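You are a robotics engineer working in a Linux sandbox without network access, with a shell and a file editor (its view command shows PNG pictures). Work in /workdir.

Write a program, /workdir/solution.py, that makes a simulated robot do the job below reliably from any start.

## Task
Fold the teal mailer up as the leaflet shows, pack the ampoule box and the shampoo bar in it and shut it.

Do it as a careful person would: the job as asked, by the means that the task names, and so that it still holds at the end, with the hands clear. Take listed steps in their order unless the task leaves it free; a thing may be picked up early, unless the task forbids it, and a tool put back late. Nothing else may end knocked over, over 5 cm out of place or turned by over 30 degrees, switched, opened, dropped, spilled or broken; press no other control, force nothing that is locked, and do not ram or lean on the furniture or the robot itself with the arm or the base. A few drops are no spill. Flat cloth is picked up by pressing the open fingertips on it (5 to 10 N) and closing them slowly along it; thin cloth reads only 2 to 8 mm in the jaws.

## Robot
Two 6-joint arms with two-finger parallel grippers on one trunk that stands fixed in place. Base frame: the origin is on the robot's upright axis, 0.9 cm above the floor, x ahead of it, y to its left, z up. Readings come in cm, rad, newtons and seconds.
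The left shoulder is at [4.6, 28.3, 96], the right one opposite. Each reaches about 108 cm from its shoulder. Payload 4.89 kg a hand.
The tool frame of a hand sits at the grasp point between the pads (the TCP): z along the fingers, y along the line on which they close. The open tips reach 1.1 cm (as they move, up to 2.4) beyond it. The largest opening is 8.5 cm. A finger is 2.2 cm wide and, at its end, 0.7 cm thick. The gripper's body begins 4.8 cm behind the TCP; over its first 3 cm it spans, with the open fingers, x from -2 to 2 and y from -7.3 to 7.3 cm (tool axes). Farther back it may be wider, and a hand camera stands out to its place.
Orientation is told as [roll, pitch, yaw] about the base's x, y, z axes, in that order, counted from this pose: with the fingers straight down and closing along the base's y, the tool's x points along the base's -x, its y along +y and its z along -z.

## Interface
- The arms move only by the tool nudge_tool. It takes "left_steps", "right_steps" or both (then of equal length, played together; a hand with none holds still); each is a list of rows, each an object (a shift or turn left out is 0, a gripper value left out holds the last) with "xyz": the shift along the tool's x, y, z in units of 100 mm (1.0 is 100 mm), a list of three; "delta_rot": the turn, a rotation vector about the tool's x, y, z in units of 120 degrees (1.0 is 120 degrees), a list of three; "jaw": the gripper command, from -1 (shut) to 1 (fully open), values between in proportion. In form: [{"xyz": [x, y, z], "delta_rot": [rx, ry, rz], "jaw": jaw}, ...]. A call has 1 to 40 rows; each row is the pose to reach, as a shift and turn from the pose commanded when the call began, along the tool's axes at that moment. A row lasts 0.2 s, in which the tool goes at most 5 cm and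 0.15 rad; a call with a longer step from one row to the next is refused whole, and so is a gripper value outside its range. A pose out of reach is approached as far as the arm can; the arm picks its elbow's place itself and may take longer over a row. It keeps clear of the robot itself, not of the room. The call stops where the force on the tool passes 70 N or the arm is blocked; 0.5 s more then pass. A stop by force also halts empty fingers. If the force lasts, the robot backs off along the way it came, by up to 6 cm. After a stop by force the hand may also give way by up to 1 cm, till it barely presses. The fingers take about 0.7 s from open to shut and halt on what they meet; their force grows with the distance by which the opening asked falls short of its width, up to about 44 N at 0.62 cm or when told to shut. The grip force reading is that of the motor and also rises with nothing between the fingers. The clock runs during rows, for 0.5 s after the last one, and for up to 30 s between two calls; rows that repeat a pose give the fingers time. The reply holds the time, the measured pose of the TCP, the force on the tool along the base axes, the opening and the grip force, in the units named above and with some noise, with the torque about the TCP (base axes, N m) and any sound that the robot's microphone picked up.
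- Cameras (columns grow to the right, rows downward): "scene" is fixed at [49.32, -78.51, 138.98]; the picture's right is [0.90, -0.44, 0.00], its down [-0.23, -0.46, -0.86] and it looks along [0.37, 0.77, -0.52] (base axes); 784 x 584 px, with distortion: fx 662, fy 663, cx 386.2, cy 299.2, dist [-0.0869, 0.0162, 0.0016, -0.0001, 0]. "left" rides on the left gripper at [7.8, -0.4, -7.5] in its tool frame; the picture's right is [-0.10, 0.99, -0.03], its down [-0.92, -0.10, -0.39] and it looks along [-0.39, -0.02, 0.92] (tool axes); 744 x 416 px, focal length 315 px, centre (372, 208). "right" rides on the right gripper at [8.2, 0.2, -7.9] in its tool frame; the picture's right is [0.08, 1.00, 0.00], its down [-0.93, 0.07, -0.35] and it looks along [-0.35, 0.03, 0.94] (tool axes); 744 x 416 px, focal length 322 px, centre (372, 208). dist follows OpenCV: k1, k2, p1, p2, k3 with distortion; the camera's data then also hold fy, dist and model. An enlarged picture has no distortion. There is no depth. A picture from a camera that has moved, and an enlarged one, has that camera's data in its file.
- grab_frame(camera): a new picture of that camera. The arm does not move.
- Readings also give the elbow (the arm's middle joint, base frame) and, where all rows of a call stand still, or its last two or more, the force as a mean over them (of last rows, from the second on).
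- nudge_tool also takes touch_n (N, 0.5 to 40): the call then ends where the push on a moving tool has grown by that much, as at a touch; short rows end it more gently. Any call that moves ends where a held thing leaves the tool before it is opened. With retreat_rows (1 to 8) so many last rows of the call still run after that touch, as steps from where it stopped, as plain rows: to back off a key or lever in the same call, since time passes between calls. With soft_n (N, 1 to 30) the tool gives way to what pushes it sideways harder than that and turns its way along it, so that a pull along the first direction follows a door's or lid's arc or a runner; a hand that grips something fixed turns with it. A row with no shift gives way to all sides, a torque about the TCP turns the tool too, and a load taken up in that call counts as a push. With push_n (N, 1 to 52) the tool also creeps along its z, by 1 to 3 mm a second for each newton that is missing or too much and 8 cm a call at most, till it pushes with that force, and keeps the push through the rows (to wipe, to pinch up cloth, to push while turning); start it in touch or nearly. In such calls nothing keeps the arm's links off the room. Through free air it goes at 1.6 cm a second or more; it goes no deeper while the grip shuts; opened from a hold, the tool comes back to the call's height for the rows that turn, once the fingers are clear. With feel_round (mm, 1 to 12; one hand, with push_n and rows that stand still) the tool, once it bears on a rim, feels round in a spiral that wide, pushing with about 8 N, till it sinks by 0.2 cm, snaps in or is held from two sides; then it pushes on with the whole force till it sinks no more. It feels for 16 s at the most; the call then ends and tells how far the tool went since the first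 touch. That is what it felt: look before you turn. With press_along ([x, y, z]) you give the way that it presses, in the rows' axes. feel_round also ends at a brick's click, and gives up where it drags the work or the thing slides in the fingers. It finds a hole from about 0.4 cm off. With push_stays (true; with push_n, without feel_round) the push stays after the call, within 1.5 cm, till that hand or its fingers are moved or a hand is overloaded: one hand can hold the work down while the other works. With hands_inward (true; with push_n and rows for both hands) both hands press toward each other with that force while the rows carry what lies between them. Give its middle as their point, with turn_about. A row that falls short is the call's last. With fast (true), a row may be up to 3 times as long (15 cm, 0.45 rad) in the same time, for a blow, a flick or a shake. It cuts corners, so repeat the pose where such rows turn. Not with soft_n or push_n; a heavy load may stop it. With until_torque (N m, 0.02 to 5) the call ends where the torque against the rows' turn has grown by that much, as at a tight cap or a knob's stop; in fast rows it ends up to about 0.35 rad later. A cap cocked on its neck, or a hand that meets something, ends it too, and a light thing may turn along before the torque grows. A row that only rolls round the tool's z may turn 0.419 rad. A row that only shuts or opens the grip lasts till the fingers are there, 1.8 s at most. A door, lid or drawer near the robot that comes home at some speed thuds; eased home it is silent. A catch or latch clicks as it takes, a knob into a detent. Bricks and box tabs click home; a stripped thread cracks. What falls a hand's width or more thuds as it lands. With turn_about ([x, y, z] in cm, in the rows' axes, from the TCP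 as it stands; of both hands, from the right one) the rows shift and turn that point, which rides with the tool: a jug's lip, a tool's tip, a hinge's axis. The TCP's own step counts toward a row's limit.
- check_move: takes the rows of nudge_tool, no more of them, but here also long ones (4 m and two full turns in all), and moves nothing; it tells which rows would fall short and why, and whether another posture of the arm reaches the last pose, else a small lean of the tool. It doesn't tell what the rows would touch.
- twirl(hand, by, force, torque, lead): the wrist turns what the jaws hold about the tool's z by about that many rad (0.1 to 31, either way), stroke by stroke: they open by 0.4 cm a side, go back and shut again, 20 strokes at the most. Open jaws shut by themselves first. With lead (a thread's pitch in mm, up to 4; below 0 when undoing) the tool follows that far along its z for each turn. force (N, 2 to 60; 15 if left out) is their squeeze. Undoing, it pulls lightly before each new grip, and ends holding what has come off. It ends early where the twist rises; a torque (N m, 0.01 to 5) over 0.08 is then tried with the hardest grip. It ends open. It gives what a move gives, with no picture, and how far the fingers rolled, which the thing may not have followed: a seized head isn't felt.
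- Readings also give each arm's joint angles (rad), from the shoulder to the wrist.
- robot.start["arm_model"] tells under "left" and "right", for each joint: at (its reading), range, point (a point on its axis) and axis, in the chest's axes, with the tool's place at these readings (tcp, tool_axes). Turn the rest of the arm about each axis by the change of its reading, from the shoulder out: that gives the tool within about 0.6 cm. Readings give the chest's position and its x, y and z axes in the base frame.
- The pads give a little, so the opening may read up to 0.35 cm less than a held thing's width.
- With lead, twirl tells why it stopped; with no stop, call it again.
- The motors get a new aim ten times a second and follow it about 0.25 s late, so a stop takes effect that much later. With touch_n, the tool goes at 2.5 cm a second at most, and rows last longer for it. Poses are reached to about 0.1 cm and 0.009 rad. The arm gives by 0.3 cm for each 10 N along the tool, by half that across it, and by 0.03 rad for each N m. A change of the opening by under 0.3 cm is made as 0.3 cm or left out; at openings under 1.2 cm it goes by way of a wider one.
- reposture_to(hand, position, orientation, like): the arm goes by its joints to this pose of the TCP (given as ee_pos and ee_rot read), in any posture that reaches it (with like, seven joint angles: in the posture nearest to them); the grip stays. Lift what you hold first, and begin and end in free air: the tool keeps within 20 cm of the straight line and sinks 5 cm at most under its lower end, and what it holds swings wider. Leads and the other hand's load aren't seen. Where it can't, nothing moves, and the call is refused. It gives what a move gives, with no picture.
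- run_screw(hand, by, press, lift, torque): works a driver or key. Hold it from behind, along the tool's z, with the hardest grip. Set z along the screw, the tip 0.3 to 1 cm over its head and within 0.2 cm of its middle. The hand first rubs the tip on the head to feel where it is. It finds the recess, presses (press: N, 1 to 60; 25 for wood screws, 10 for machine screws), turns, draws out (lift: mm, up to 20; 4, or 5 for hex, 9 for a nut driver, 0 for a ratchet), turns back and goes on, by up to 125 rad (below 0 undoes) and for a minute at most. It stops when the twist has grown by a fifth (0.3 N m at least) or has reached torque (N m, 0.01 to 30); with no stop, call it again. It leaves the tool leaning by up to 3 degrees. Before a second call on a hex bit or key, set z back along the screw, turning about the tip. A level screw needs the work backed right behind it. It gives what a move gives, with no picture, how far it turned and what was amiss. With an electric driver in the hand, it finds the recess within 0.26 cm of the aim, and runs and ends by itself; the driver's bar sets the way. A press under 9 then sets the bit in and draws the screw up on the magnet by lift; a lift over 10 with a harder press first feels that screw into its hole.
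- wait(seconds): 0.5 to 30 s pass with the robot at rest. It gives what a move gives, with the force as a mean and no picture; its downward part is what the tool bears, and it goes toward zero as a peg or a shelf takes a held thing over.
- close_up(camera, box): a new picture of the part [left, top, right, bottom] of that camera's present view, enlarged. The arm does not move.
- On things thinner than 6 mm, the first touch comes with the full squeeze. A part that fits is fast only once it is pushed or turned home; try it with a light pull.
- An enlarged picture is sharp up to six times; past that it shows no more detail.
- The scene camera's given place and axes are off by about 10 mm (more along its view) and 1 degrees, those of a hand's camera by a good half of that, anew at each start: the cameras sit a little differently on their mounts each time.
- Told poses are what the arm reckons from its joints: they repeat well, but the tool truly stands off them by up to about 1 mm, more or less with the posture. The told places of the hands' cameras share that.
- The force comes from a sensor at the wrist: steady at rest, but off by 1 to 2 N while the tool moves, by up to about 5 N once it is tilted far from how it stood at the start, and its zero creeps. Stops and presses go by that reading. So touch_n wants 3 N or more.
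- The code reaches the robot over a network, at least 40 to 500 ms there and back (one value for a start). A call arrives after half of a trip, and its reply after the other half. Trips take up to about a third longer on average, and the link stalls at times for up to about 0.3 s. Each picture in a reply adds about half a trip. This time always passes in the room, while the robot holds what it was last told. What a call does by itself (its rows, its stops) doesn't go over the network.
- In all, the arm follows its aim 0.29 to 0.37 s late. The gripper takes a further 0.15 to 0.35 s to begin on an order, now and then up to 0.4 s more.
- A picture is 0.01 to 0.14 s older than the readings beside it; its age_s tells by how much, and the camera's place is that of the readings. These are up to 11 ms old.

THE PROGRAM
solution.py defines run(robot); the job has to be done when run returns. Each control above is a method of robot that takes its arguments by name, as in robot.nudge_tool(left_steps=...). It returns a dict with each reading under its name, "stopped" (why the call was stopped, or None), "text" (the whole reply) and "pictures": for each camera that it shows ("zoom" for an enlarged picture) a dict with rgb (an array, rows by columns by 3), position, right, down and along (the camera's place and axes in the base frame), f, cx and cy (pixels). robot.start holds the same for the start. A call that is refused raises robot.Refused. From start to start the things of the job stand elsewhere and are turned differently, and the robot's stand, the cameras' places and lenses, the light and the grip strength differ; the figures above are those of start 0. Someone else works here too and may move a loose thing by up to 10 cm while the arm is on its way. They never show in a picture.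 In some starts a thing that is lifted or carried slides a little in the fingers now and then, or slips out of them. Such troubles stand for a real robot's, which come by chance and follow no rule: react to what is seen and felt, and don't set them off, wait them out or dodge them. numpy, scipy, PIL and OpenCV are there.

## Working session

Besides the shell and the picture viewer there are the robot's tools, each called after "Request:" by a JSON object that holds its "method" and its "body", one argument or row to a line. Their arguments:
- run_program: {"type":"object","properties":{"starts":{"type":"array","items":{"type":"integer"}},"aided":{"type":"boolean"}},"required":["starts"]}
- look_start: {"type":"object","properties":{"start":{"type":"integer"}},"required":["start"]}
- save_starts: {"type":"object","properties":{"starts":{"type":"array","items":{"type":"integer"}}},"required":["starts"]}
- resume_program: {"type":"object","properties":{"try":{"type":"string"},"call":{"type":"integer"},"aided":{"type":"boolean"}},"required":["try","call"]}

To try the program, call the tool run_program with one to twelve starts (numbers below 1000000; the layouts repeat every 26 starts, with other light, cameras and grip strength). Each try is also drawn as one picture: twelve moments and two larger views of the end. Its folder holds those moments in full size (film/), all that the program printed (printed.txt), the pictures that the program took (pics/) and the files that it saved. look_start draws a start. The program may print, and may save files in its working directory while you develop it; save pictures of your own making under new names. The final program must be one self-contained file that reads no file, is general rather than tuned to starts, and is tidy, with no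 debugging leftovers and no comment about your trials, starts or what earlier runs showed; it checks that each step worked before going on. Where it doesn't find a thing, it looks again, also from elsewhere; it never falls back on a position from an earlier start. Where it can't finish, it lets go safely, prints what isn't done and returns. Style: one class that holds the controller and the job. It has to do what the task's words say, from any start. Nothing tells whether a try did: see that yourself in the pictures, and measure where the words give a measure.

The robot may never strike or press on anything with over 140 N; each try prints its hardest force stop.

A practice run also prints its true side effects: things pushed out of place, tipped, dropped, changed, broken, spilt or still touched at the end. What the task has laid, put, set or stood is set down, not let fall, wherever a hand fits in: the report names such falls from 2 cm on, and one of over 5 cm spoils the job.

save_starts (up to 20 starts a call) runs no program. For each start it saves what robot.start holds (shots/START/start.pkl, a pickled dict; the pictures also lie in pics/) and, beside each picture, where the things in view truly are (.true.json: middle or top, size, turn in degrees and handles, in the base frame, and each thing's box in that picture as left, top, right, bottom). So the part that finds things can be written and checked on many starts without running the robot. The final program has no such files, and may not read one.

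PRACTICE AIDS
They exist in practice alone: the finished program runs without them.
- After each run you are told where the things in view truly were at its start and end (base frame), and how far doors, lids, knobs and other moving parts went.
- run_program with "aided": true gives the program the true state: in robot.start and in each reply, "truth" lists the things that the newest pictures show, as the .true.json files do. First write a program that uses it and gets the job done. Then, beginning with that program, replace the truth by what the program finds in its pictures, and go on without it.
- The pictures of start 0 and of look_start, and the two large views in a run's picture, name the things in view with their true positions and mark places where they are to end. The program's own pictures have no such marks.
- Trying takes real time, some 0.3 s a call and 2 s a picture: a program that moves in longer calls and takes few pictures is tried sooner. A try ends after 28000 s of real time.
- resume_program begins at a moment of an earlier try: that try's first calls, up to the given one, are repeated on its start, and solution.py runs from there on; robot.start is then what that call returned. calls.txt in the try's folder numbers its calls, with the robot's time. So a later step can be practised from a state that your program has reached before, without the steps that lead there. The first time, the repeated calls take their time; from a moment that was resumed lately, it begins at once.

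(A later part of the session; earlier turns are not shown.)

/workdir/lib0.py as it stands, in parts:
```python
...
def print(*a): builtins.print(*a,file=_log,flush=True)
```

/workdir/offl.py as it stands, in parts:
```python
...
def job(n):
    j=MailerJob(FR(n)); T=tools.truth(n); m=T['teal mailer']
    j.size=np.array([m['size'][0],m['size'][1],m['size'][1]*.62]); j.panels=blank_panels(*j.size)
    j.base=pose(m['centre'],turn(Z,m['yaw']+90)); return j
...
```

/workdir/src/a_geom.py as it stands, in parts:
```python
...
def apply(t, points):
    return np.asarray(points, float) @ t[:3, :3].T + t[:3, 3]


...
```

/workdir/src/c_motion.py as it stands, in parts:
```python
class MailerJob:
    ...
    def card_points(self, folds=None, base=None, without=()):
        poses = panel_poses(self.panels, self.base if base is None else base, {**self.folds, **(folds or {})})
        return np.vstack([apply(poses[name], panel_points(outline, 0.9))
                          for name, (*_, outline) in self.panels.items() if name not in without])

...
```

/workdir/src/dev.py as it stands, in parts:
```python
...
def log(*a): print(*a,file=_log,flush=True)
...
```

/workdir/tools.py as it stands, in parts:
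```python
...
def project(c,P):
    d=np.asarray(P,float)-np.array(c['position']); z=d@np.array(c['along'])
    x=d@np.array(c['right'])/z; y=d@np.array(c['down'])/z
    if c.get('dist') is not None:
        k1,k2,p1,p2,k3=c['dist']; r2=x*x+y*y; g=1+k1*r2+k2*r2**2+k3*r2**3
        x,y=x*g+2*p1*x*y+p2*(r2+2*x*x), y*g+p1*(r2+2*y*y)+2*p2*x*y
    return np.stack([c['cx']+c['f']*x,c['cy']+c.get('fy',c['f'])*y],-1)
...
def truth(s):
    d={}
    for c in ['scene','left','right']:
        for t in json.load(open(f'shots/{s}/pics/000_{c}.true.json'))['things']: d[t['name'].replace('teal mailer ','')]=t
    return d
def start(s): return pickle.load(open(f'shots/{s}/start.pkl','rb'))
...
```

View /workdir/view/m.png

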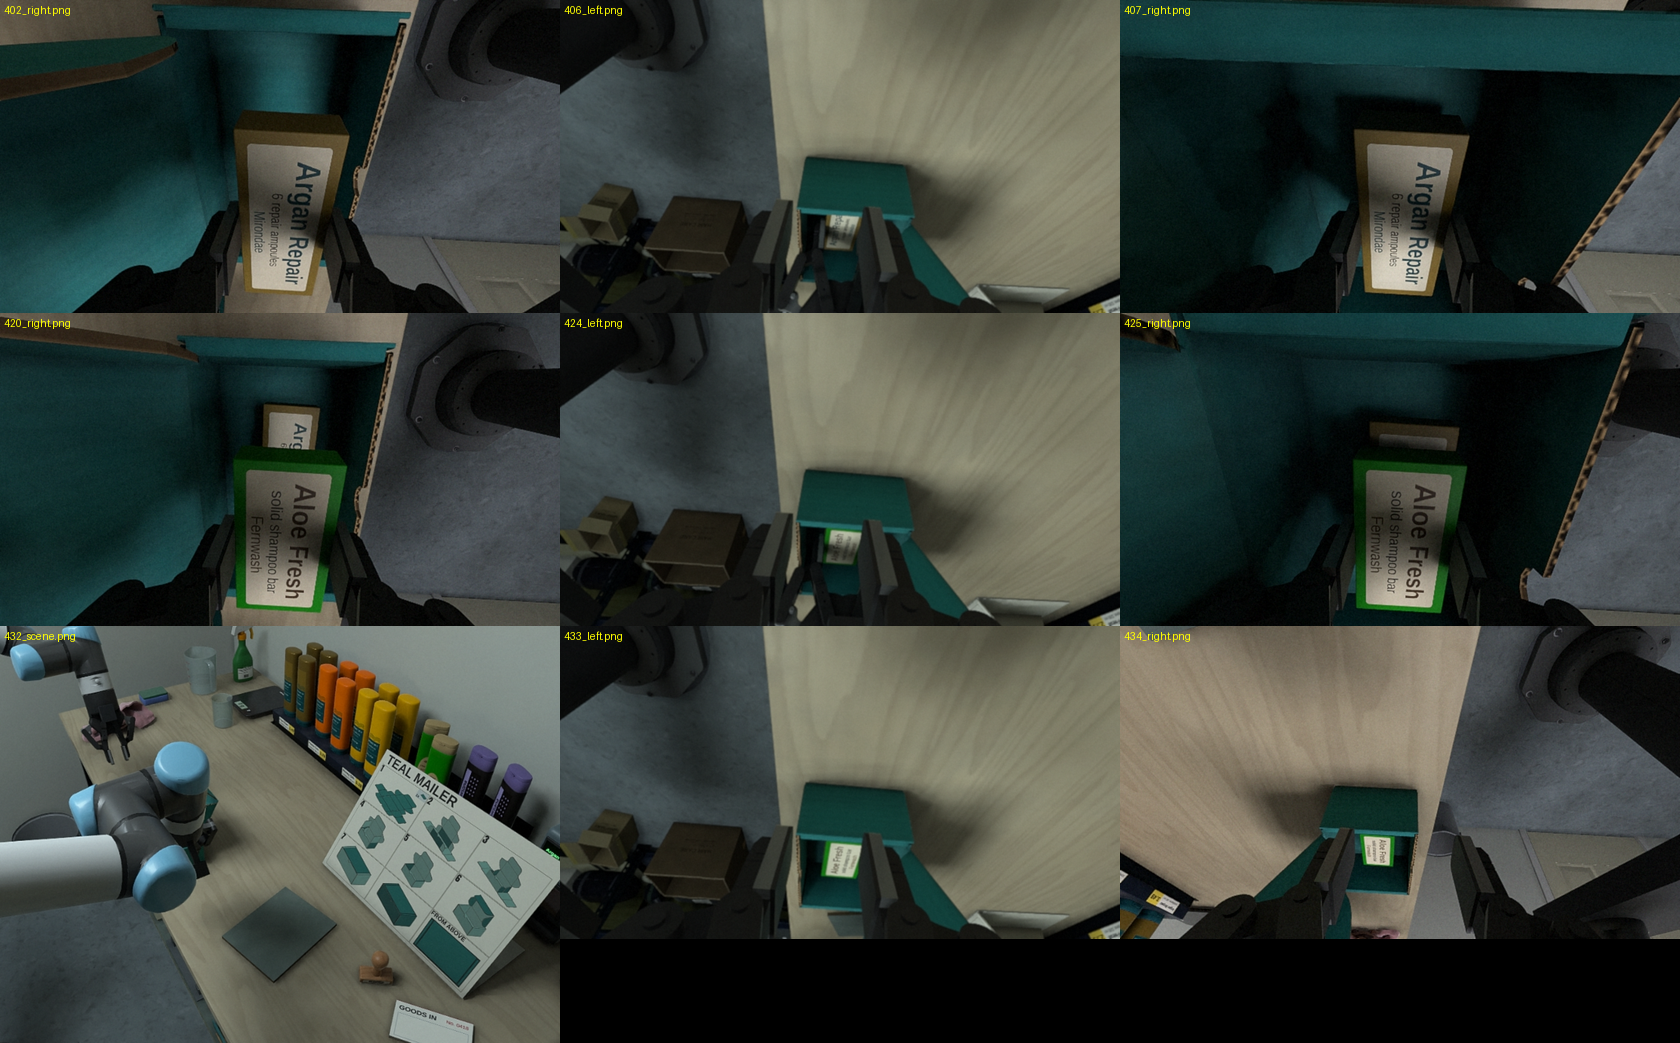

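```bash
cd /workdir; cat x2.py; for r in 017 020 022 028; do echo "== $r"; sed -n '/^def run/,$p' runs/${r}_start4/solution.py | head -32; done; ./lg 14 015 | cut -c1-170; ./lg 14 017| cut -c1-170; ./lg 14 020| cut -c1-170
```

```text
def run(robot):
    j=Dev(robot,STATE); Dev.locate=Dev.cheat; j.cheat(); log(j.size); L,W,H=j.size
    j.bench=pose((62.46,11.67,j.base[2,3]-CARD/2),turn(Z,9.6))
    B=j.base; Rb=B[:3,:3]
    j.travel(LEFT,pose((55,30,105),FINGERS_DOWN))
    j.hold_down(RIGHT,(W/2-1.5,1.5),0,40); j.note('held')
    e=np.array([-W/2-H,2.3,0])
    j.meet_edge(LEFT,apply(B,e),-Rb[:,0]); start=j.aim[LEFT].copy()
    j.move(LEFT,j.shifted(LEFT,Rb[:,0]*.5),step=.3)
    j.follow(LEFT,[],rest=6,push_n=20,press_along=[-1,0,0]); j.note('pre %s'%np.round((j.aim[LEFT]-start)[:3,3],2))
    start=j.aim[LEFT].copy()
    at=lambda a:pose(Rb@np.array([H-H*cosd(a),0,H*sind(a)]))@start
    a0=0
    for a in (25,55):
        d=j.aim[LEFT]-at(a0); d[:3,:3]=0
        j.follow(LEFT,[at(x)+d for x in sweep(a0,a,4)],step=1,push_n=20,press_along=[-1,0,0]); a0=a; j.note('lift %d %s %s'%(a,j.read(LEFT,'force'),np.round((j.aim[LEFT]-at(a))[:3,3],2)))
    j.move(LEFT,j.shifted(LEFT,Rb@(-3,0,1.5))); j.note('let'); j.cheat(); B=j.base; Rb=B[:3,:3]
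    def at(a,gap=0):
        lean=np.interp(a,(30,130),(45,10))
        axes=turn(Y,-lean)@tool_axes(-Z,X)
        u=np.array([-cosd(a),0,sind(a)]); n=np.array([sind(a),0,cosd(a)])
        edge=np.array([-W/2,2.3,0])+u*H-n*(CARD/2+gap)
        corner=edge+1.2*(axes[:,2] if axes[:,2]@n<0 else -u)
        return B@tip_pose(corner-axes[:,0]*PAD_HALF_WIDTH,axes)
    a0=j.folds['front']
    j.travel(LEFT,pose(Rb@(-3,0,3))@at(a0)); j.move(LEFT,pose(Rb@(-1,0,0))@at(a0),rest=3); j.note('ready %s'%j.read(LEFT,'force'),1)
    for a in (55,75,90,110,130,140,148):
        j.move(LEFT,*[at(x) for x in sweep(a0,a,3)[1:]],step=1,rest=3); a0=a; j.note('lift %d %s'%(a,j.read(LEFT,'force')),a in(55,148))
    for t in (2,2,4,8):
        j.reading=j.robot.wait(seconds=t); j.note('wait %s'%j.read(LEFT,'force'))
    for a in (130,110,90,70):
        j.move(LEFT,*[at(x) for x in sweep(a0,a,3)[1:]],step=1,rest=3); a0=a; j.note('back %d %s'%(a,j.read(LEFT,'force')))
    j.move(LEFT,j.shifted(LEFT,12*Z)); j.move(RIGHT,j.shifted(RIGHT,8*Z)); j.cheat()
    j.mark('front')
== 017
def run(robot):
    j=Dev(robot,STATE); Dev.locate=Dev.cheat; j.cheat(); L,W,H=j.size
    j.move(LEFT,j.shifted(LEFT,(1,0,1)),j.shifted(LEFT,(0,0,10)))
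    ear=('back ear',LEFT); e=np.array([W/2+2.4,L/2-.33+.45*W,0])
    j.lift_edge(LEFT,ear,e,9,55); j.note('let'); j.cheat()
    j.push_over(LEFT,ear,e,115,1); j.note('ear'); j.cheat()
    j.mark('ear')
    h=j.back_ear_hold(); f=j.folds[ear]
    j.travel(LEFT,backed(j.panel(ear)@h,7),opening=2.0); j.move(LEFT,j.panel(ear)@h,step=1.5); j.note('at',1)
    j.grip(LEFT,0); j.note('grip')
    at=lambda a:j.panel(ear,{'back':a,ear:np.interp(a,(30,90,130,146),(f,0,0,-15))})@h
    a0=0
    for a in (20,40,60,100,130,140,146):
        j.move(LEFT,*[at(x) for x in sweep(a0,a,4)],rest=2); a0=a; j.note('lift %d %s'%(a,j.read(LEFT,'moment')),a in(60,146))
        if a==60: j.move(RIGHT,backed(j.aim[RIGHT],14),pose((0,-15,5))@backed(j.aim[RIGHT],14))
    j.reading=j.robot.wait(seconds=8); j.note('wait')
    j.move(LEFT,*[at(x) for x in sweep(a0,88,6)],rest=2); j.note('neutral')
    j.grip(LEFT,4); j.move(LEFT,backed(j.aim[LEFT],8)); j.note('off',1); j.cheat()
    j.mark('walls')
== 020
def run(robot):
    j=Dev(robot,STATE); Dev.locate=Dev.cheat; j.cheat(); L,W,H=j.size
    ear=('back ear',LEFT)
    h=j.back_ear_hold(); f=j.folds[ear]
    j.travel(LEFT,j.panel(ear)@pose(5.5*Y)@h,opening=2.0); j.move(LEFT,j.panel(ear)@h,step=1.5); j.note('at',1)
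    j.grip(LEFT,0); j.note('grip')
    at=lambda a:j.panel(ear,{'back':a,ear:np.interp(a,(30,90,130,146),(f,0,0,-15))})@h
    a0=0
    for a in (20,40,60,100,130,140,146):
        j.move(LEFT,*[at(x) for x in sweep(a0,a,4)],rest=2); a0=a; j.note('lift %d %s'%(a,j.read(LEFT,'moment')),a in(60,146))
        if a==60: j.move(RIGHT,backed(j.aim[RIGHT],14),pose((0,-15,5))@backed(j.aim[RIGHT],14))
    j.reading=j.robot.wait(seconds=8); j.note('wait')
    j.move(LEFT,*[at(x) for x in sweep(a0,88,6)],rest=2); j.note('neutral')
    j.grip(LEFT,4); j.move(LEFT,backed(j.aim[LEFT],8)); j.note('off',1); j.cheat()
    j.mark('walls')
== 022
def run(robot):
    j=Dev(robot,STATE); Dev.locate=Dev.cheat; j.loaded=None; j.cheat(); L,W,H=j.size
    for s in (LEFT,RIGHT):
        j.hold_down(-s,(0,-s*(L/2+H-1.2)),6.5,35); j.note('pinned'); j.cheat()
        j.fold_ear('back',s); j.cheat(); j.fold_ear('front',s); j.cheat()
        j.move(-s,j.shifted(-s,12*Z))
    j.mark('ears')
== 028
def run(robot):
    j=Dev(robot,STATE); Dev.locate=Dev.cheat; j.cheat(); L,W,H=j.size; log(j.size)
    s=RIGHT
    j.hold_down(-s,(0,-s*(L/2+H-1.2)),6.5,35); j.note('pinned'); j.cheat()
    out=s*j.base[:3,1]
    def at(a):
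        place=j.panel('front',{'front':a},np.eye(4))
        return j.base@pushing_pose(apply(place,(-(W/2+H-2.2),s*(L/2-1.6),-CARD/2)),-place[:3,2],tool_axes(-Z-.84*s*Y+.45*X,-X))
    j.travel(s,pose(6*out+6*Z)@at(66)); j.move(s,at(66),at(80),at(92),step=1.5,rest=2); j.note('sq')
    j.reading=j.robot.wait(seconds=2); j.move(s,at(72),pose(10*out+6*Z)@at(72)); j.note('off')
    def at(a,out=0):
        place=j.panel(('wing',s),{'back':a},np.eye(4))
        return j.base@pushing_pose(apply(place,(W/2+H+.6*W,s*(L/2-1.12+H-.95-1.5+out),-CARD/2)),-place[:3,2],tool_axes(-Z-1.4*s*Y,s*Y+2*Z))
    j.travel(s,at(80,6)); j.move(s,at(62,6),at(62),at(76),at(86),at(97),step=2,rest=2); j.note('sq')
    j.reading=j.robot.wait(seconds=3); j.move(s,at(86),at(76),at(76,6)); j.note('off')
    j.move(-s,j.shifted(-s,12*Z)); j.move(s,j.shifted(s,6*Z)); j.cheat(); j.mark('square')
    s=LEFT
    j.hold_down(-s,(-.4,-s*(L/2-3.6)),0,8); j.note('pinned'); j.cheat()
    inner,outer,top=('inner',s),('outer',s),('top',s)
    e=np.array([-.4,s*(L/2+2*H+.38),0]); out=s*j.base[:3,1]
    j.lift_edge(s,inner,e,10,50)
    key=np.array([(0,48,.3,12),(0,50,1.2,30),(30,50,2,30),(60,42,3,28),(88,40,3.1,20)])
    at=lambda k:j.flank_pose(inner,e,{outer:k[0],top:k[1]/2,inner:k[1]/2},k[2],k[3])
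    j.move(s,at(key[0]),step=.5); j.note('under')
    for a,b in zip(key,key[1:]):
        j.move(s,*[at(a+(b-a)*u) for u in np.linspace(0,1,6)],step=1.5,rest=1); j.note('at %s'%b)
    j.mark('outer')
    def at(k):
        place=j.panel(inner,{outer:k[0],top:k[1],inner:k[2]},np.eye(4))
        return j.base@pushing_pose(apply(place,(-.4,s*(L/2+H+.68+k[3]),-CARD/2)),-place[:3,2],tool_axes(-cosd(k[4])*Z-sind(k[4])*s*Y,s*Y))
    key=np.array([(92,30,15,2.7,18),(93,65,25,2.4,5),(92,90,35,2.4,0),(91,90,55,2.8,-3),(90,90,70,3.8,-8),(90,90,80,4.6,-11),(90,90,85,5,-12),(90,90,89,5.3,-12),(90,90,92,5.5,-12),(90,90,95,5.6,-12)])
    for a,b in zip(key,key[1:]):
runs/015_start4
lift 90 [-4.5  1.  -1.1] t46.8 L[-4,1,-1]o0.0 R[3,-4,35]o0.0 | [74.9, 13.6, 78.0] -3/0 front=89
lift 110 [-3.5  1.3  0.2] t49.5 L[-4,1,0]o0.0 R[3,-4,35]o0.0 | [74.9, 13.6, 78.0] -3/0 front=109
lift 130 [-2.   1.3  2.3] t52.3 L[-2,1,2]o0.0 R[3,-4,34]o0.0 | [74.9, 13.6, 78.0] -3/0 front=129
lift 140 [-3.3  1.   4.9] t54.5 L[-3,1,5]o0.0 R[3,-3,35]o0.0 | [74.9, 13.6, 78.0] -3/0 front=138 Lfe=-6 Rfe=-6
lift 148 [-6.6  1.9  7.1] t56.4 L[-7,2,7]o0.0 R[4,-4,34]o0.0 | [74.9, 13.6, 78.0] -3/0 front=144 Lfe=-19 Rfe=-19
wait [-5.9  1.6  6.5] t59.1 L[-6,2,6]o0.0 R[4,-4,34]o0.0 | [74.9, 13.6, 78.0] -3/0 front=144 Lfe=-20 Rfe=-20
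wait [-5.6  1.9  6.3] t61.7 L[-6,2,6]o0.0 R[4,-4,34]o0.0 | [74.9, 13.6, 78.0] -3/0 front=144 Lfe=-21 Rfe=-21
wait [-5.5  1.8  6.2] t66.3 L[-6,2,6]o0.0 R[4,-4,34]o0.0 | [74.9, 13.6, 78.0] -3/0 front=144 Lfe=-21 Rfe=-21
wait [-5.1  1.8  6. ] t74.9 L[-5,2,6]o0.0 R[4,-3,34]o0.0 | [74.9, 13.6, 78.0] -3/0 front=144 Lfe=-22 Rfe=-22
back 130 [-1.6 -0.7  0.3] t77.4 L[-2,-1,0]o0.0 R[4,-4,34]o0.0 | [74.9, 13.6, 78.0] -3/0 front=129 Lfe=-10 Rfe=-10
back 110 [-0.9  0.1  0.2] t80.2 L[-1,0,0]o0.0 R[3,-3,34]o0.0 | [74.9, 13.6, 78.0] -3/0 front=109 Lfe=-10 Rfe=-10
back 90 [-0.8  1.3  0. ] t83.0 L[-1,1,0]o0.0 R[3,-3,34]o0.0 | [74.9, 13.6, 78.0] -3/0 front=90 Lfe=-10 Rfe=-10
back 70 [-1.5  1.4  0.9] t85.8 L[-2,1,1]o0.0 R[3,-3,34]o0.0 | [74.9, 13.6, 78.0] -3/0 front=86 Lfe=-10 Rfe=-10
MARK front 89.8
runs/017_start4
down -0.09 t135.4 L[0,1,1]o0.0 R[-3,1,34]o6.3 | [66.3, 15.3, 78.0] 10/0 front=81 Lfe=-10 Rfe=-10
edge 0.13 t140.0 L[-2,2,0]o0.0 R[-4,-1,36]o6.3 | [66.3, 15.3, 78.0] 10/0 front=81 Lfe=-10 Rfe=-10
pre t142.5 L[-2,9,0]o0.0 R[-3,-1,35]o6.4 | [66.3, 15.3, 78.0] 10/0 front=81 Lfe=-10 Rfe=-10
lifted t146.3 L[0,0,0]o0.0 R[-3,0,35]o6.4 | [66.3, 15.3, 78.0] 9/0 front=81 Lfe=-10 Lbe=18 Rfe=-10
let t147.4 L[0,0,0]o0.0 R[-3,0,34]o6.3 | [66.3, 15.3, 78.0] 9/0 front=81 Lfe=-10 Lbe=18 Rfe=-10
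pushed t160.3 L[0,-6,28]o0.0 R[-3,-4,34]o6.5 | [66.3, 14.9, 78.0] 8/0 front=81 Lfe=-10 Lbe=105 Rfe=-10
ear t163.9 L[1,0,-1]o0.0 R[-5,-5,35]o6.5 | [66.3, 15.0, 78.0] 8/0 front=81 Lfe=-10 Lbe=53 Rfe=-10
MARK ear 165.0
runs/020_start4
at t170.3 L[2,2,4]o2.0 R[-4,-5,35]o6.5 | [66.3, 15.0, 78.0] 8/0 front=81 Lfe=-10 Lbe=53 Rfe~-10
grip t172.0 L[2,0,-1]o0.3 R[-4,-4,34]o6.5 | [66.3, 15.0, 78.0] 8/0 front=81 Lfe=-10 Lbe=54 Rfe~-10
lift 20 [ 0.03  0.41 -0.04] t174.4 L[4,-1,-7]o0.3 R[-5,-5,35]o6.5 | [66.3, 15.0, 78.0] 8/0 front=81 back=18 Lfe=-10 Lbe=54 Rfe~-10
lift 40 [-0.15  0.27  0.19] t176.8 L[2,-1,-6]o0.3 R[-5,-5,35]o6.5 | [66.3, 15.0, 78.0] 8/0 front=81 back=38 Lfe=-10 Lbe=45 Rfe~-10
lift 60 [-0.4   0.21  0.21] t179.1 L[3,2,-6]o0.3 R[-4,-5,35]o6.5 | [66.3, 15.0, 78.0] 8/0 front=81 back=58 Lfe=-10 Lbe=27 Rfe~-10
  NOTE 180.4 ['stopped in row 3 (right hand): the held thing left the tool; the commanded pose is now the measured one']
lift 100 [-0.38  0.19 -0.19] t187.4 L[1,1,1]o0.3 R[0,0,0]o5.9 | [66.1, 15.0, 78.0] 7/1 front=81 back=98 Lfe=-10 Rfe~-10
lift 130 [-0.03  0.13 -0.05] t190.4 L[0,2,3]o0.3 R[0,0,0]o5.9 | [66.2, 14.9, 78.0] 8/1 front=81 back=128 Lfe=-10 Rfe~-10
lift 140 [-0.23  0.27 -0.25] t192.4 L[1,2,3]o0.3 R[0,1,0]o5.9 | [66.3, 14.9, 78.0] 8/1 front=81 back=138 Lfe=-10 Lbe=-9 Rfe~-10
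lift 146 [-0.29  0.32 -0.11] t194.2 L[0,2,6]o0.3 R[0,1,0]o5.9 | [66.3, 14.9, 78.1] 8/1 front=81 back=142 Lfe=-10 Lbe=-14 Rfe~-10
wait t202.8 L[0,2,5]o0.3 R[0,0,0]o5.9 | [66.3, 14.9, 78.1] 8/1 front=81 back=143 Lfe=-10 Lbe=-15 Rfe~-10
neutral t206.2 L[0,0,-1]o0.3 R[0,0,0]o5.9 | [65.8, 15.1, 78.1] 5/1 front=81 back=87 Lfe=-10 Lbe=5 Rfe~-10
off t209.3 L[1,0,-1]o4.0 R[0,0,0]o5.9 | [65.8, 15.1, 78.0] 6/0 front~81 back=83 Lfe=-10 Lbe=5 Rfe~-10
MARK walls 210.5
```

```bash
cd /workdir && cat tools.py mont.py; ls; ls shots | tr '\n' ' '; ls shots/4 shots/4/pics
```

```text
import numpy as np, cv2, json, pickle, glob
from PIL import Image
def loadpic(path):
    c=json.load(open(path.replace('.png','.json'))); c['rgb']=np.array(Image.open(path).convert('RGB')); return c
def project(c,P):
    d=np.asarray(P,float)-np.array(c['position']); z=d@np.array(c['along'])
    x=d@np.array(c['right'])/z; y=d@np.array(c['down'])/z
    if c.get('dist') is not None:
        k1,k2,p1,p2,k3=c['dist']; r2=x*x+y*y; g=1+k1*r2+k2*r2**2+k3*r2**3
        x,y=x*g+2*p1*x*y+p2*(r2+2*x*x), y*g+p1*(r2+2*y*y)+2*p2*x*y
    return np.stack([c['cx']+c['f']*x,c['cy']+c.get('fy',c['f'])*y],-1)
def rectify(c,o,th,xr=(-20,35),yr=(-30,30),s=20):
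    X=np.array([np.cos(th),np.sin(th),0]);Y=np.array([-np.sin(th),np.cos(th),0])
    xs=np.arange(xr[1],xr[0],-1/s); ys=np.arange(yr[1],yr[0],-1/s)
    P=np.array(o)+xs[:,None,None]*X+ys[None,:,None]*Y
    uv=(project(c,P)-.5).astype(np.float32)
    return cv2.remap(c['rgb'],uv[...,0],uv[...,1],cv2.INTER_LINEAR)
def truth(s):
    d={}
    for c in ['scene','left','right']:
        for t in json.load(open(f'shots/{s}/pics/000_{c}.true.json'))['things']: d[t['name'].replace('teal mailer ','')]=t
    return d
def start(s): return pickle.load(open(f'shots/{s}/start.pkl','rb'))
def lastrun(): return sorted(glob.glob('runs/*'))[-1]
import sys
from PIL import Image, ImageDraw
def mont(out,files,cols=3,w=600):
    ims=[Image.open(f).convert('RGB') for f in files]
    ims=[i.resize((w,int(i.height*w/i.width)),Image.LANCZOS) for i in ims]
    rows=[ims[i:i+cols] for i in range(0,len(ims),cols)]
    W=Image.new('RGB',(w*cols,sum(max(i.height for i in r) for r in rows)))
    y=0;k=0
    for r in rows:
        for j,i in enumerate(r):
            W.paste(i,(j*w,y)); ImageDraw.Draw(W).text((j*w+4,y+4),files[k].split('/')[-1],fill=(255,255,0));k+=1
        y+=max(i.height for i in r)
    W.save(out)
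if __name__=='__main__':
    mont('view/m.png',sys.argv[3:],int(sys.argv[1]),int(sys.argv[2]))
build.py
hm
kin.py
lg
lib0.py
log.txt
mont.py
offl.py
old
pics
runs
shots
solution.py
src
start0
t2.py
t_ik.py
tools.py
view
x1.py
x2.py
x3.py
x4.py
x4w.py
x5.py
x5p.py
x6.py
x7.py
x8.py
zm
0 1 10 11 12 13 14 15 16 17 18 19 2 20 21 22 23 24 25 3 4 5 6 7 8 9 shots/4:
pics
start.pkl

shots/4/pics:
000_left.json
000_left.png
000_left.true.json
000_right.json
000_right.png
000_right.true.json
000_scene.json
000_scene.png
000_scene.true.json
```

```bash
cd /workdir && python mont.py 3 560 $(for s in 2 5 9 22; do for c in scene left right; do echo shots/$s/pics/000_$c.png; done; done); python - <<'E'
import tools,numpy as np
for n in range(0,26,3):
    s=tools.start(n); c=s['pictures']['scene']; print(n,np.round(c['position']),c['rgb'].shape,round(c['f']),c.get('model'),np.round(c.get('dist',[0])[0],2),[(k,s['pictures'][k]['rgb'].shape[:2],round(s['pictures'][k]['f']),s['pictures'][k].get('dist')) for k in('left','right')],np.round(s['left_ee_pos']),np.round(s['right_ee_pos']))
print(s['pictures']['left'].keys(), s.keys())
E
```

```text
0 [ 49. -79. 139.] (584, 784, 3) 662 radial -0.09 [('left', (416, 744), 315, None), ('right', (416, 744), 322, None)] [ 60.  23. 108.] [ 54. -16. 110.]
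3 [ 54.  59. 164.] (584, 784, 3) 592 radial -0.11 [('left', (416, 744), 298, None), ('right', (416, 744), 346, None)] [ 55.  27. 106.] [ 63. -25. 102.]
6 [  29. -103.  167.] (584, 784, 3) 760 radial -0.1 [('left', (416, 744), 310, None), ('right', (416, 744), 313, None)] [ 65.  17. 101.] [ 54. -26. 106.]
9 [ 58. -45. 170.] (584, 784, 3) 630 radial -0.05 [('left', (416, 744), 348, None), ('right', (416, 744), 351, None)] [ 63.  34. 102.] [ 52. -22. 111.]
12 [ 58. -53. 143.] (584, 784, 3) 711 radial -0.08 [('left', (416, 744), 343, None), ('right', (416, 744), 358, None)] [ 58.  56. 103.] [ 56.   1. 108.]
15 [ 75. -66. 155.] (584, 784, 3) 593 radial -0.09 [('left', (416, 744), 340, None), ('right', (416, 744), 326, None)] [ 57.  23. 106.] [ 53. -18. 112.]
18 [ 46.  64. 163.] (584, 784, 3) 568 radial -0.09 [('left', (416, 744), 367, None), ('right', (416, 744), 305, None)] [ 50.  39. 111.] [ 65. -17. 104.]
21 [ 40. -94. 147.] (584, 784, 3) 752 radial -0.1 [('left', (416, 744), 351, None), ('right', (416, 744), 298, None)] [ 53.  19. 110.] [ 40. -60. 102.]
24 [ 44. -39. 167.] (584, 784, 3) 611 radial -0.05 [('left', (416, 744), 300, None), ('right', (416, 744), 364, None)] [ 61.  32. 107.] [ 63. -21. 108.]
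dict_keys(['position', 'right', 'down', 'along', 'f', 'cx', 'cy', 'age_s', 'rgb']) dict_keys(['stopped', 'text', 'time', 'left_ee_pos', 'left_ee_rot', 'left_force', 'left_moment', 'left_opening', 'left_grasp_force', 'left_joint angles', 'left_elbow', 'right_ee_pos', 'right_ee_rot', 'right_force', 'right_moment', 'right_opening', 'right_grasp_force', 'right_joint angles', 'right_elbow', 'chest position', 'chest axes', 'pictures', 'arm_model'])
```

View /workdir/view/m.png

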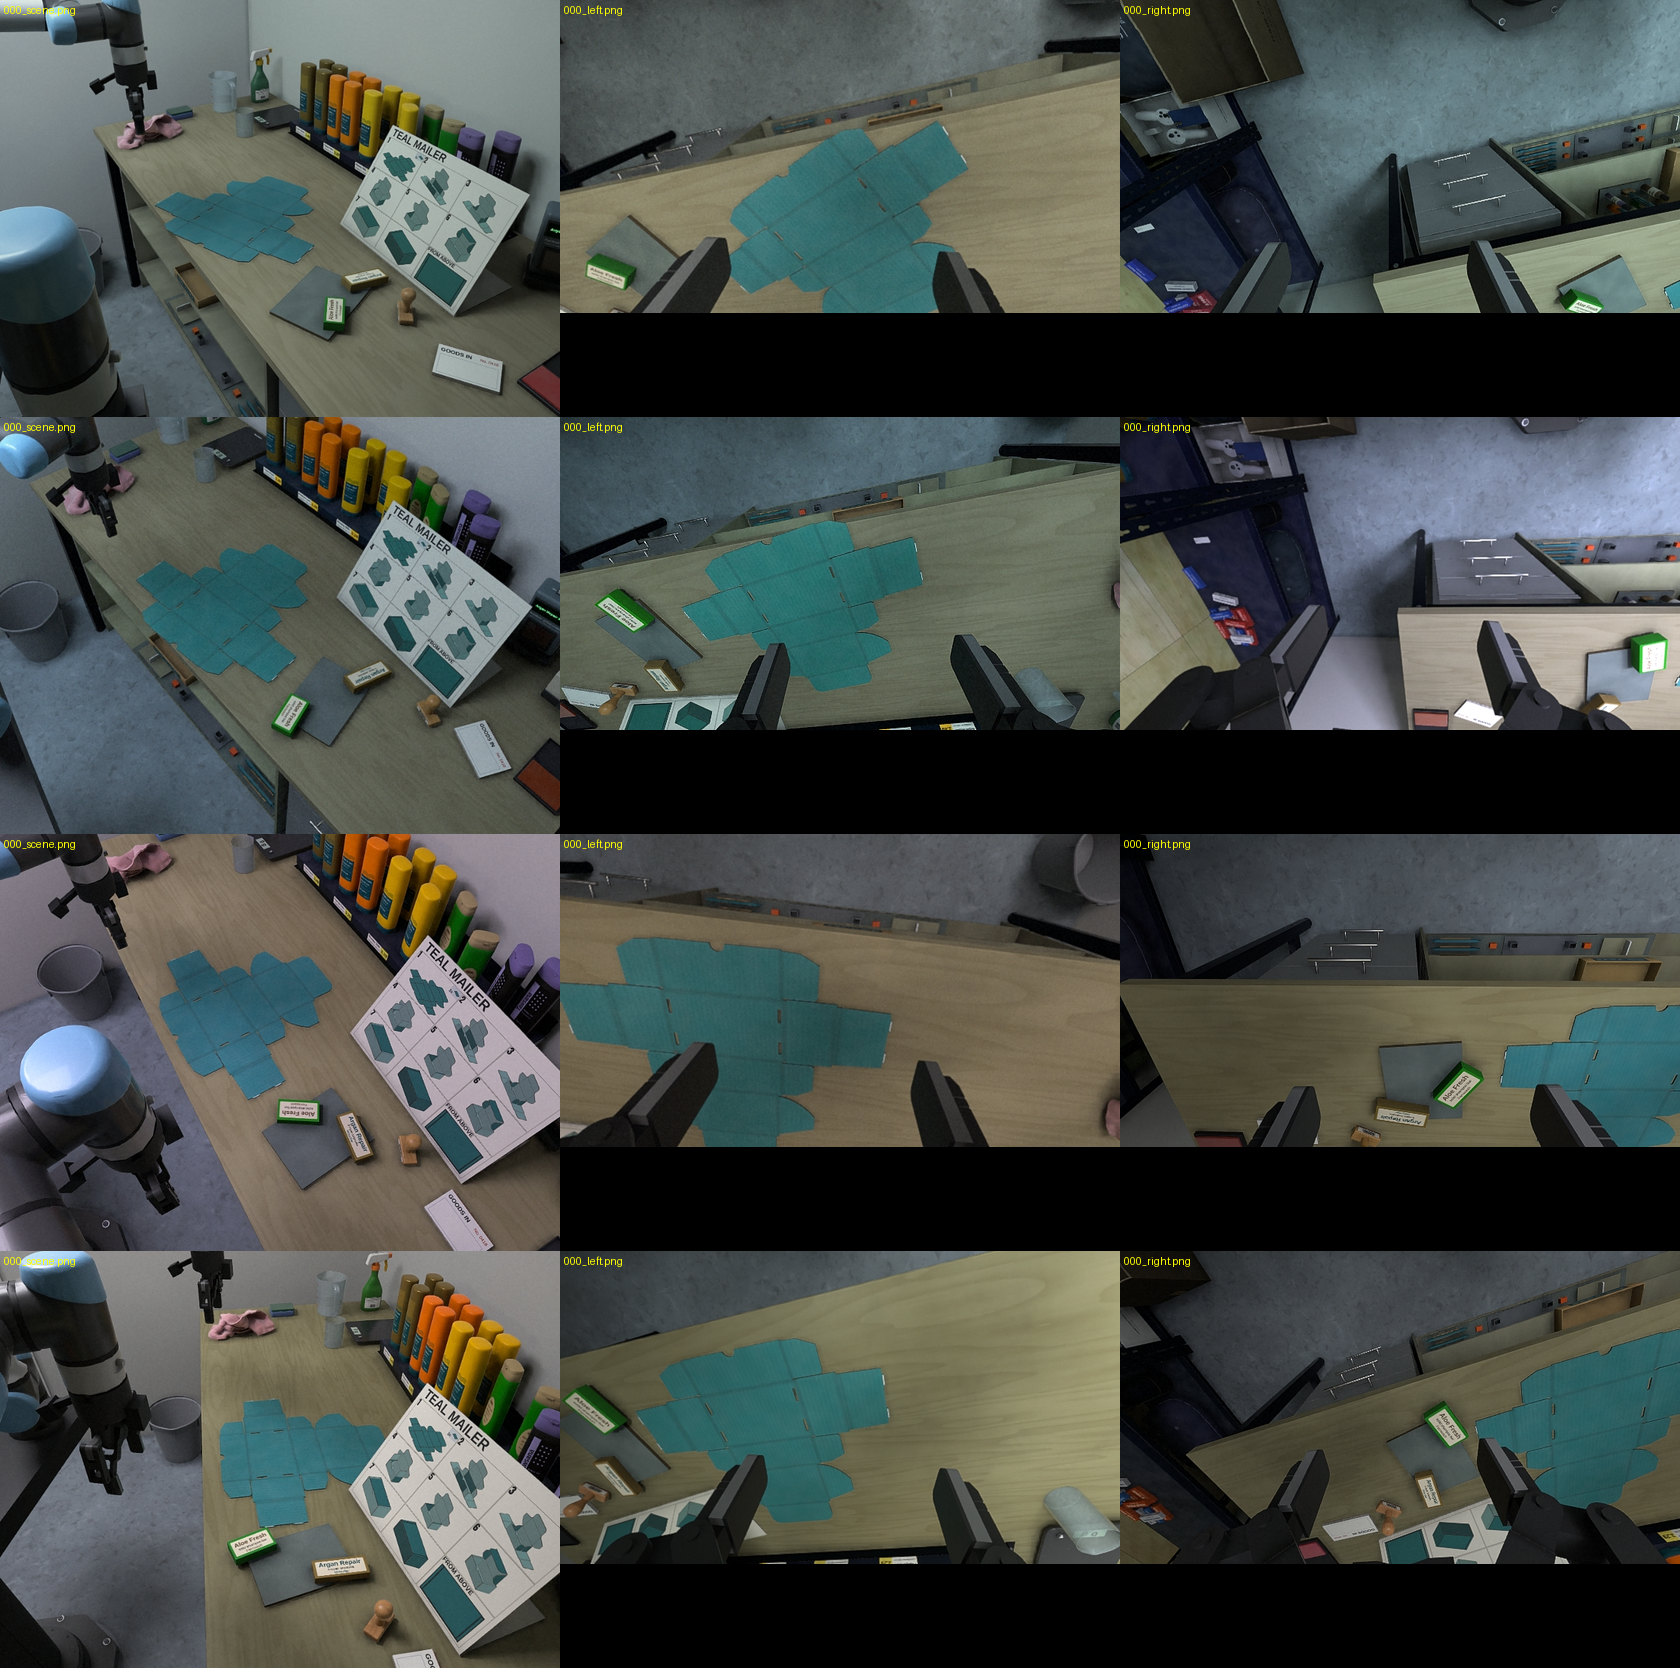

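```bash
cd /workdir && python - <<'E'
from offl import *
import cv2
print({k:v for k,v in tools.start(3)['pictures']['left'].items() if k!='rgb'})
print(np.round(job(3).chain[1]['point']),np.round(job(3).chain[1]['tool'][:3,3]),tools.start(3)['left_elbow'])
img=np.full((800,1000,3),255,np.uint8); st={}
def samp(c,P):
    d=(P-np.array(c['position']))@np.array(c['along']); uv=tools.project(c,P).astype(int); h,w=c['rgb'].shape[:2]
    ok=(d>1)&(uv[:,0]>=0)&(uv[:,0]<w)&(uv[:,1]>=0)&(uv[:,1]<h); return c['rgb'][uv[ok,1],uv[ok,0]].astype(float)
for n in range(26):
    j=job(n); T=tools.truth(n)
    for cam,c in tools.start(n)['pictures'].items():
        te=samp(c,j.card_points()); te=te[te.max(1)>50]
        wo=samp(c,apply(j.base,np.array([(x,y,0) for x in np.arange(8,20,.7) for y in np.arange(18,28,.7)]))); wo=wo[wo.max(1)>50]
        if len(te)<500 or len(wo)<60: continue
        te=np.median(te,0); wo=np.median(wo,0)
        st.setdefault('teal',[]).append(np.log(te[1:]/te[0])); st.setdefault('wood',[]).append(np.log(wo[1:]/wo[0])); st.setdefault('teal/wood',[]).append(np.log(te[1:]/te[0])-np.log(wo[1:]/wo[0]))
        for t in __import__('json').load(open(f'shots/{n}/pics/000_{cam}.true.json'))['things']:
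            if t['name'] in('ampoule box','shampoo bar','rubber stamp','kit board','teal mailer') and 'box' in t:
                b=np.clip(t['box'],0,None); px=cv2.blur(c['rgb'],(2,2))[b[1]:b[3]:3,b[0]:b[2]:3].reshape(-1,3).astype(float); px=px[px.max(1)>45][:400]
                q=np.log((px+4)/wo); u=(300+250*(q[:,1]-q[:,0])).astype(int).clip(0,999); v=(400-150*(q[:,2]-q[:,0])).astype(int).clip(0,799)
                img[v,u]={'a':(0,0,200),'s':(0,170,0),'r':(200,0,200),'k':(90,90,90),'t':(200,120,0)}[t['name'][0]]
for g in np.arange(-2.5,3,.5): cv2.line(img,(int(300+250*g),0),(int(300+250*g),799),(220,220,220)); cv2.line(img,(0,int(400-150*g)),(999,int(400-150*g)),(220,220,220))
cv2.circle(img,(300,400),4,(0,0,0)); cv2.imwrite('view/m.png',img)
for k,v in st.items(): v=np.array(v); print(k,len(v),v.mean(0).round(2),v.std(0).round(2),v.min(0).round(2),v.max(0).round(2))
E
```

```text
{'position': array([ 46.53,  27.12, 114.2 ]), 'right': array([5.100e-02, 9.987e-01, 1.000e-04]), 'down': array([ 0.884 , -0.0452,  0.4652]), 'along': array([ 0.4646, -0.0235, -0.8852]), 'f': 298.0, 'cx': 372.0, 'cy': 208.0, 'age_s': 0.039}
[[  6.  42.  96.]
 [  6.  28.  96.]
 [  7.  41. 138.]
 [ 45.  40. 130.]
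 [ 45.  28. 130.]
 [ 55.  27. 120.]] [ 55.  27. 106.] [6.7, 41.3, 138.5]
teal 56 [0.7  0.75] [0.1 0.1] [0.49 0.55] [0.96 1.  ]
wood 56 [-0.04 -0.19] [0.08 0.13] [-0.19 -0.38] [0.31 0.47]
teal/wood 56 [0.74 0.94] [0.1  0.15] [0.41 0.27] [0.91 1.16]
```

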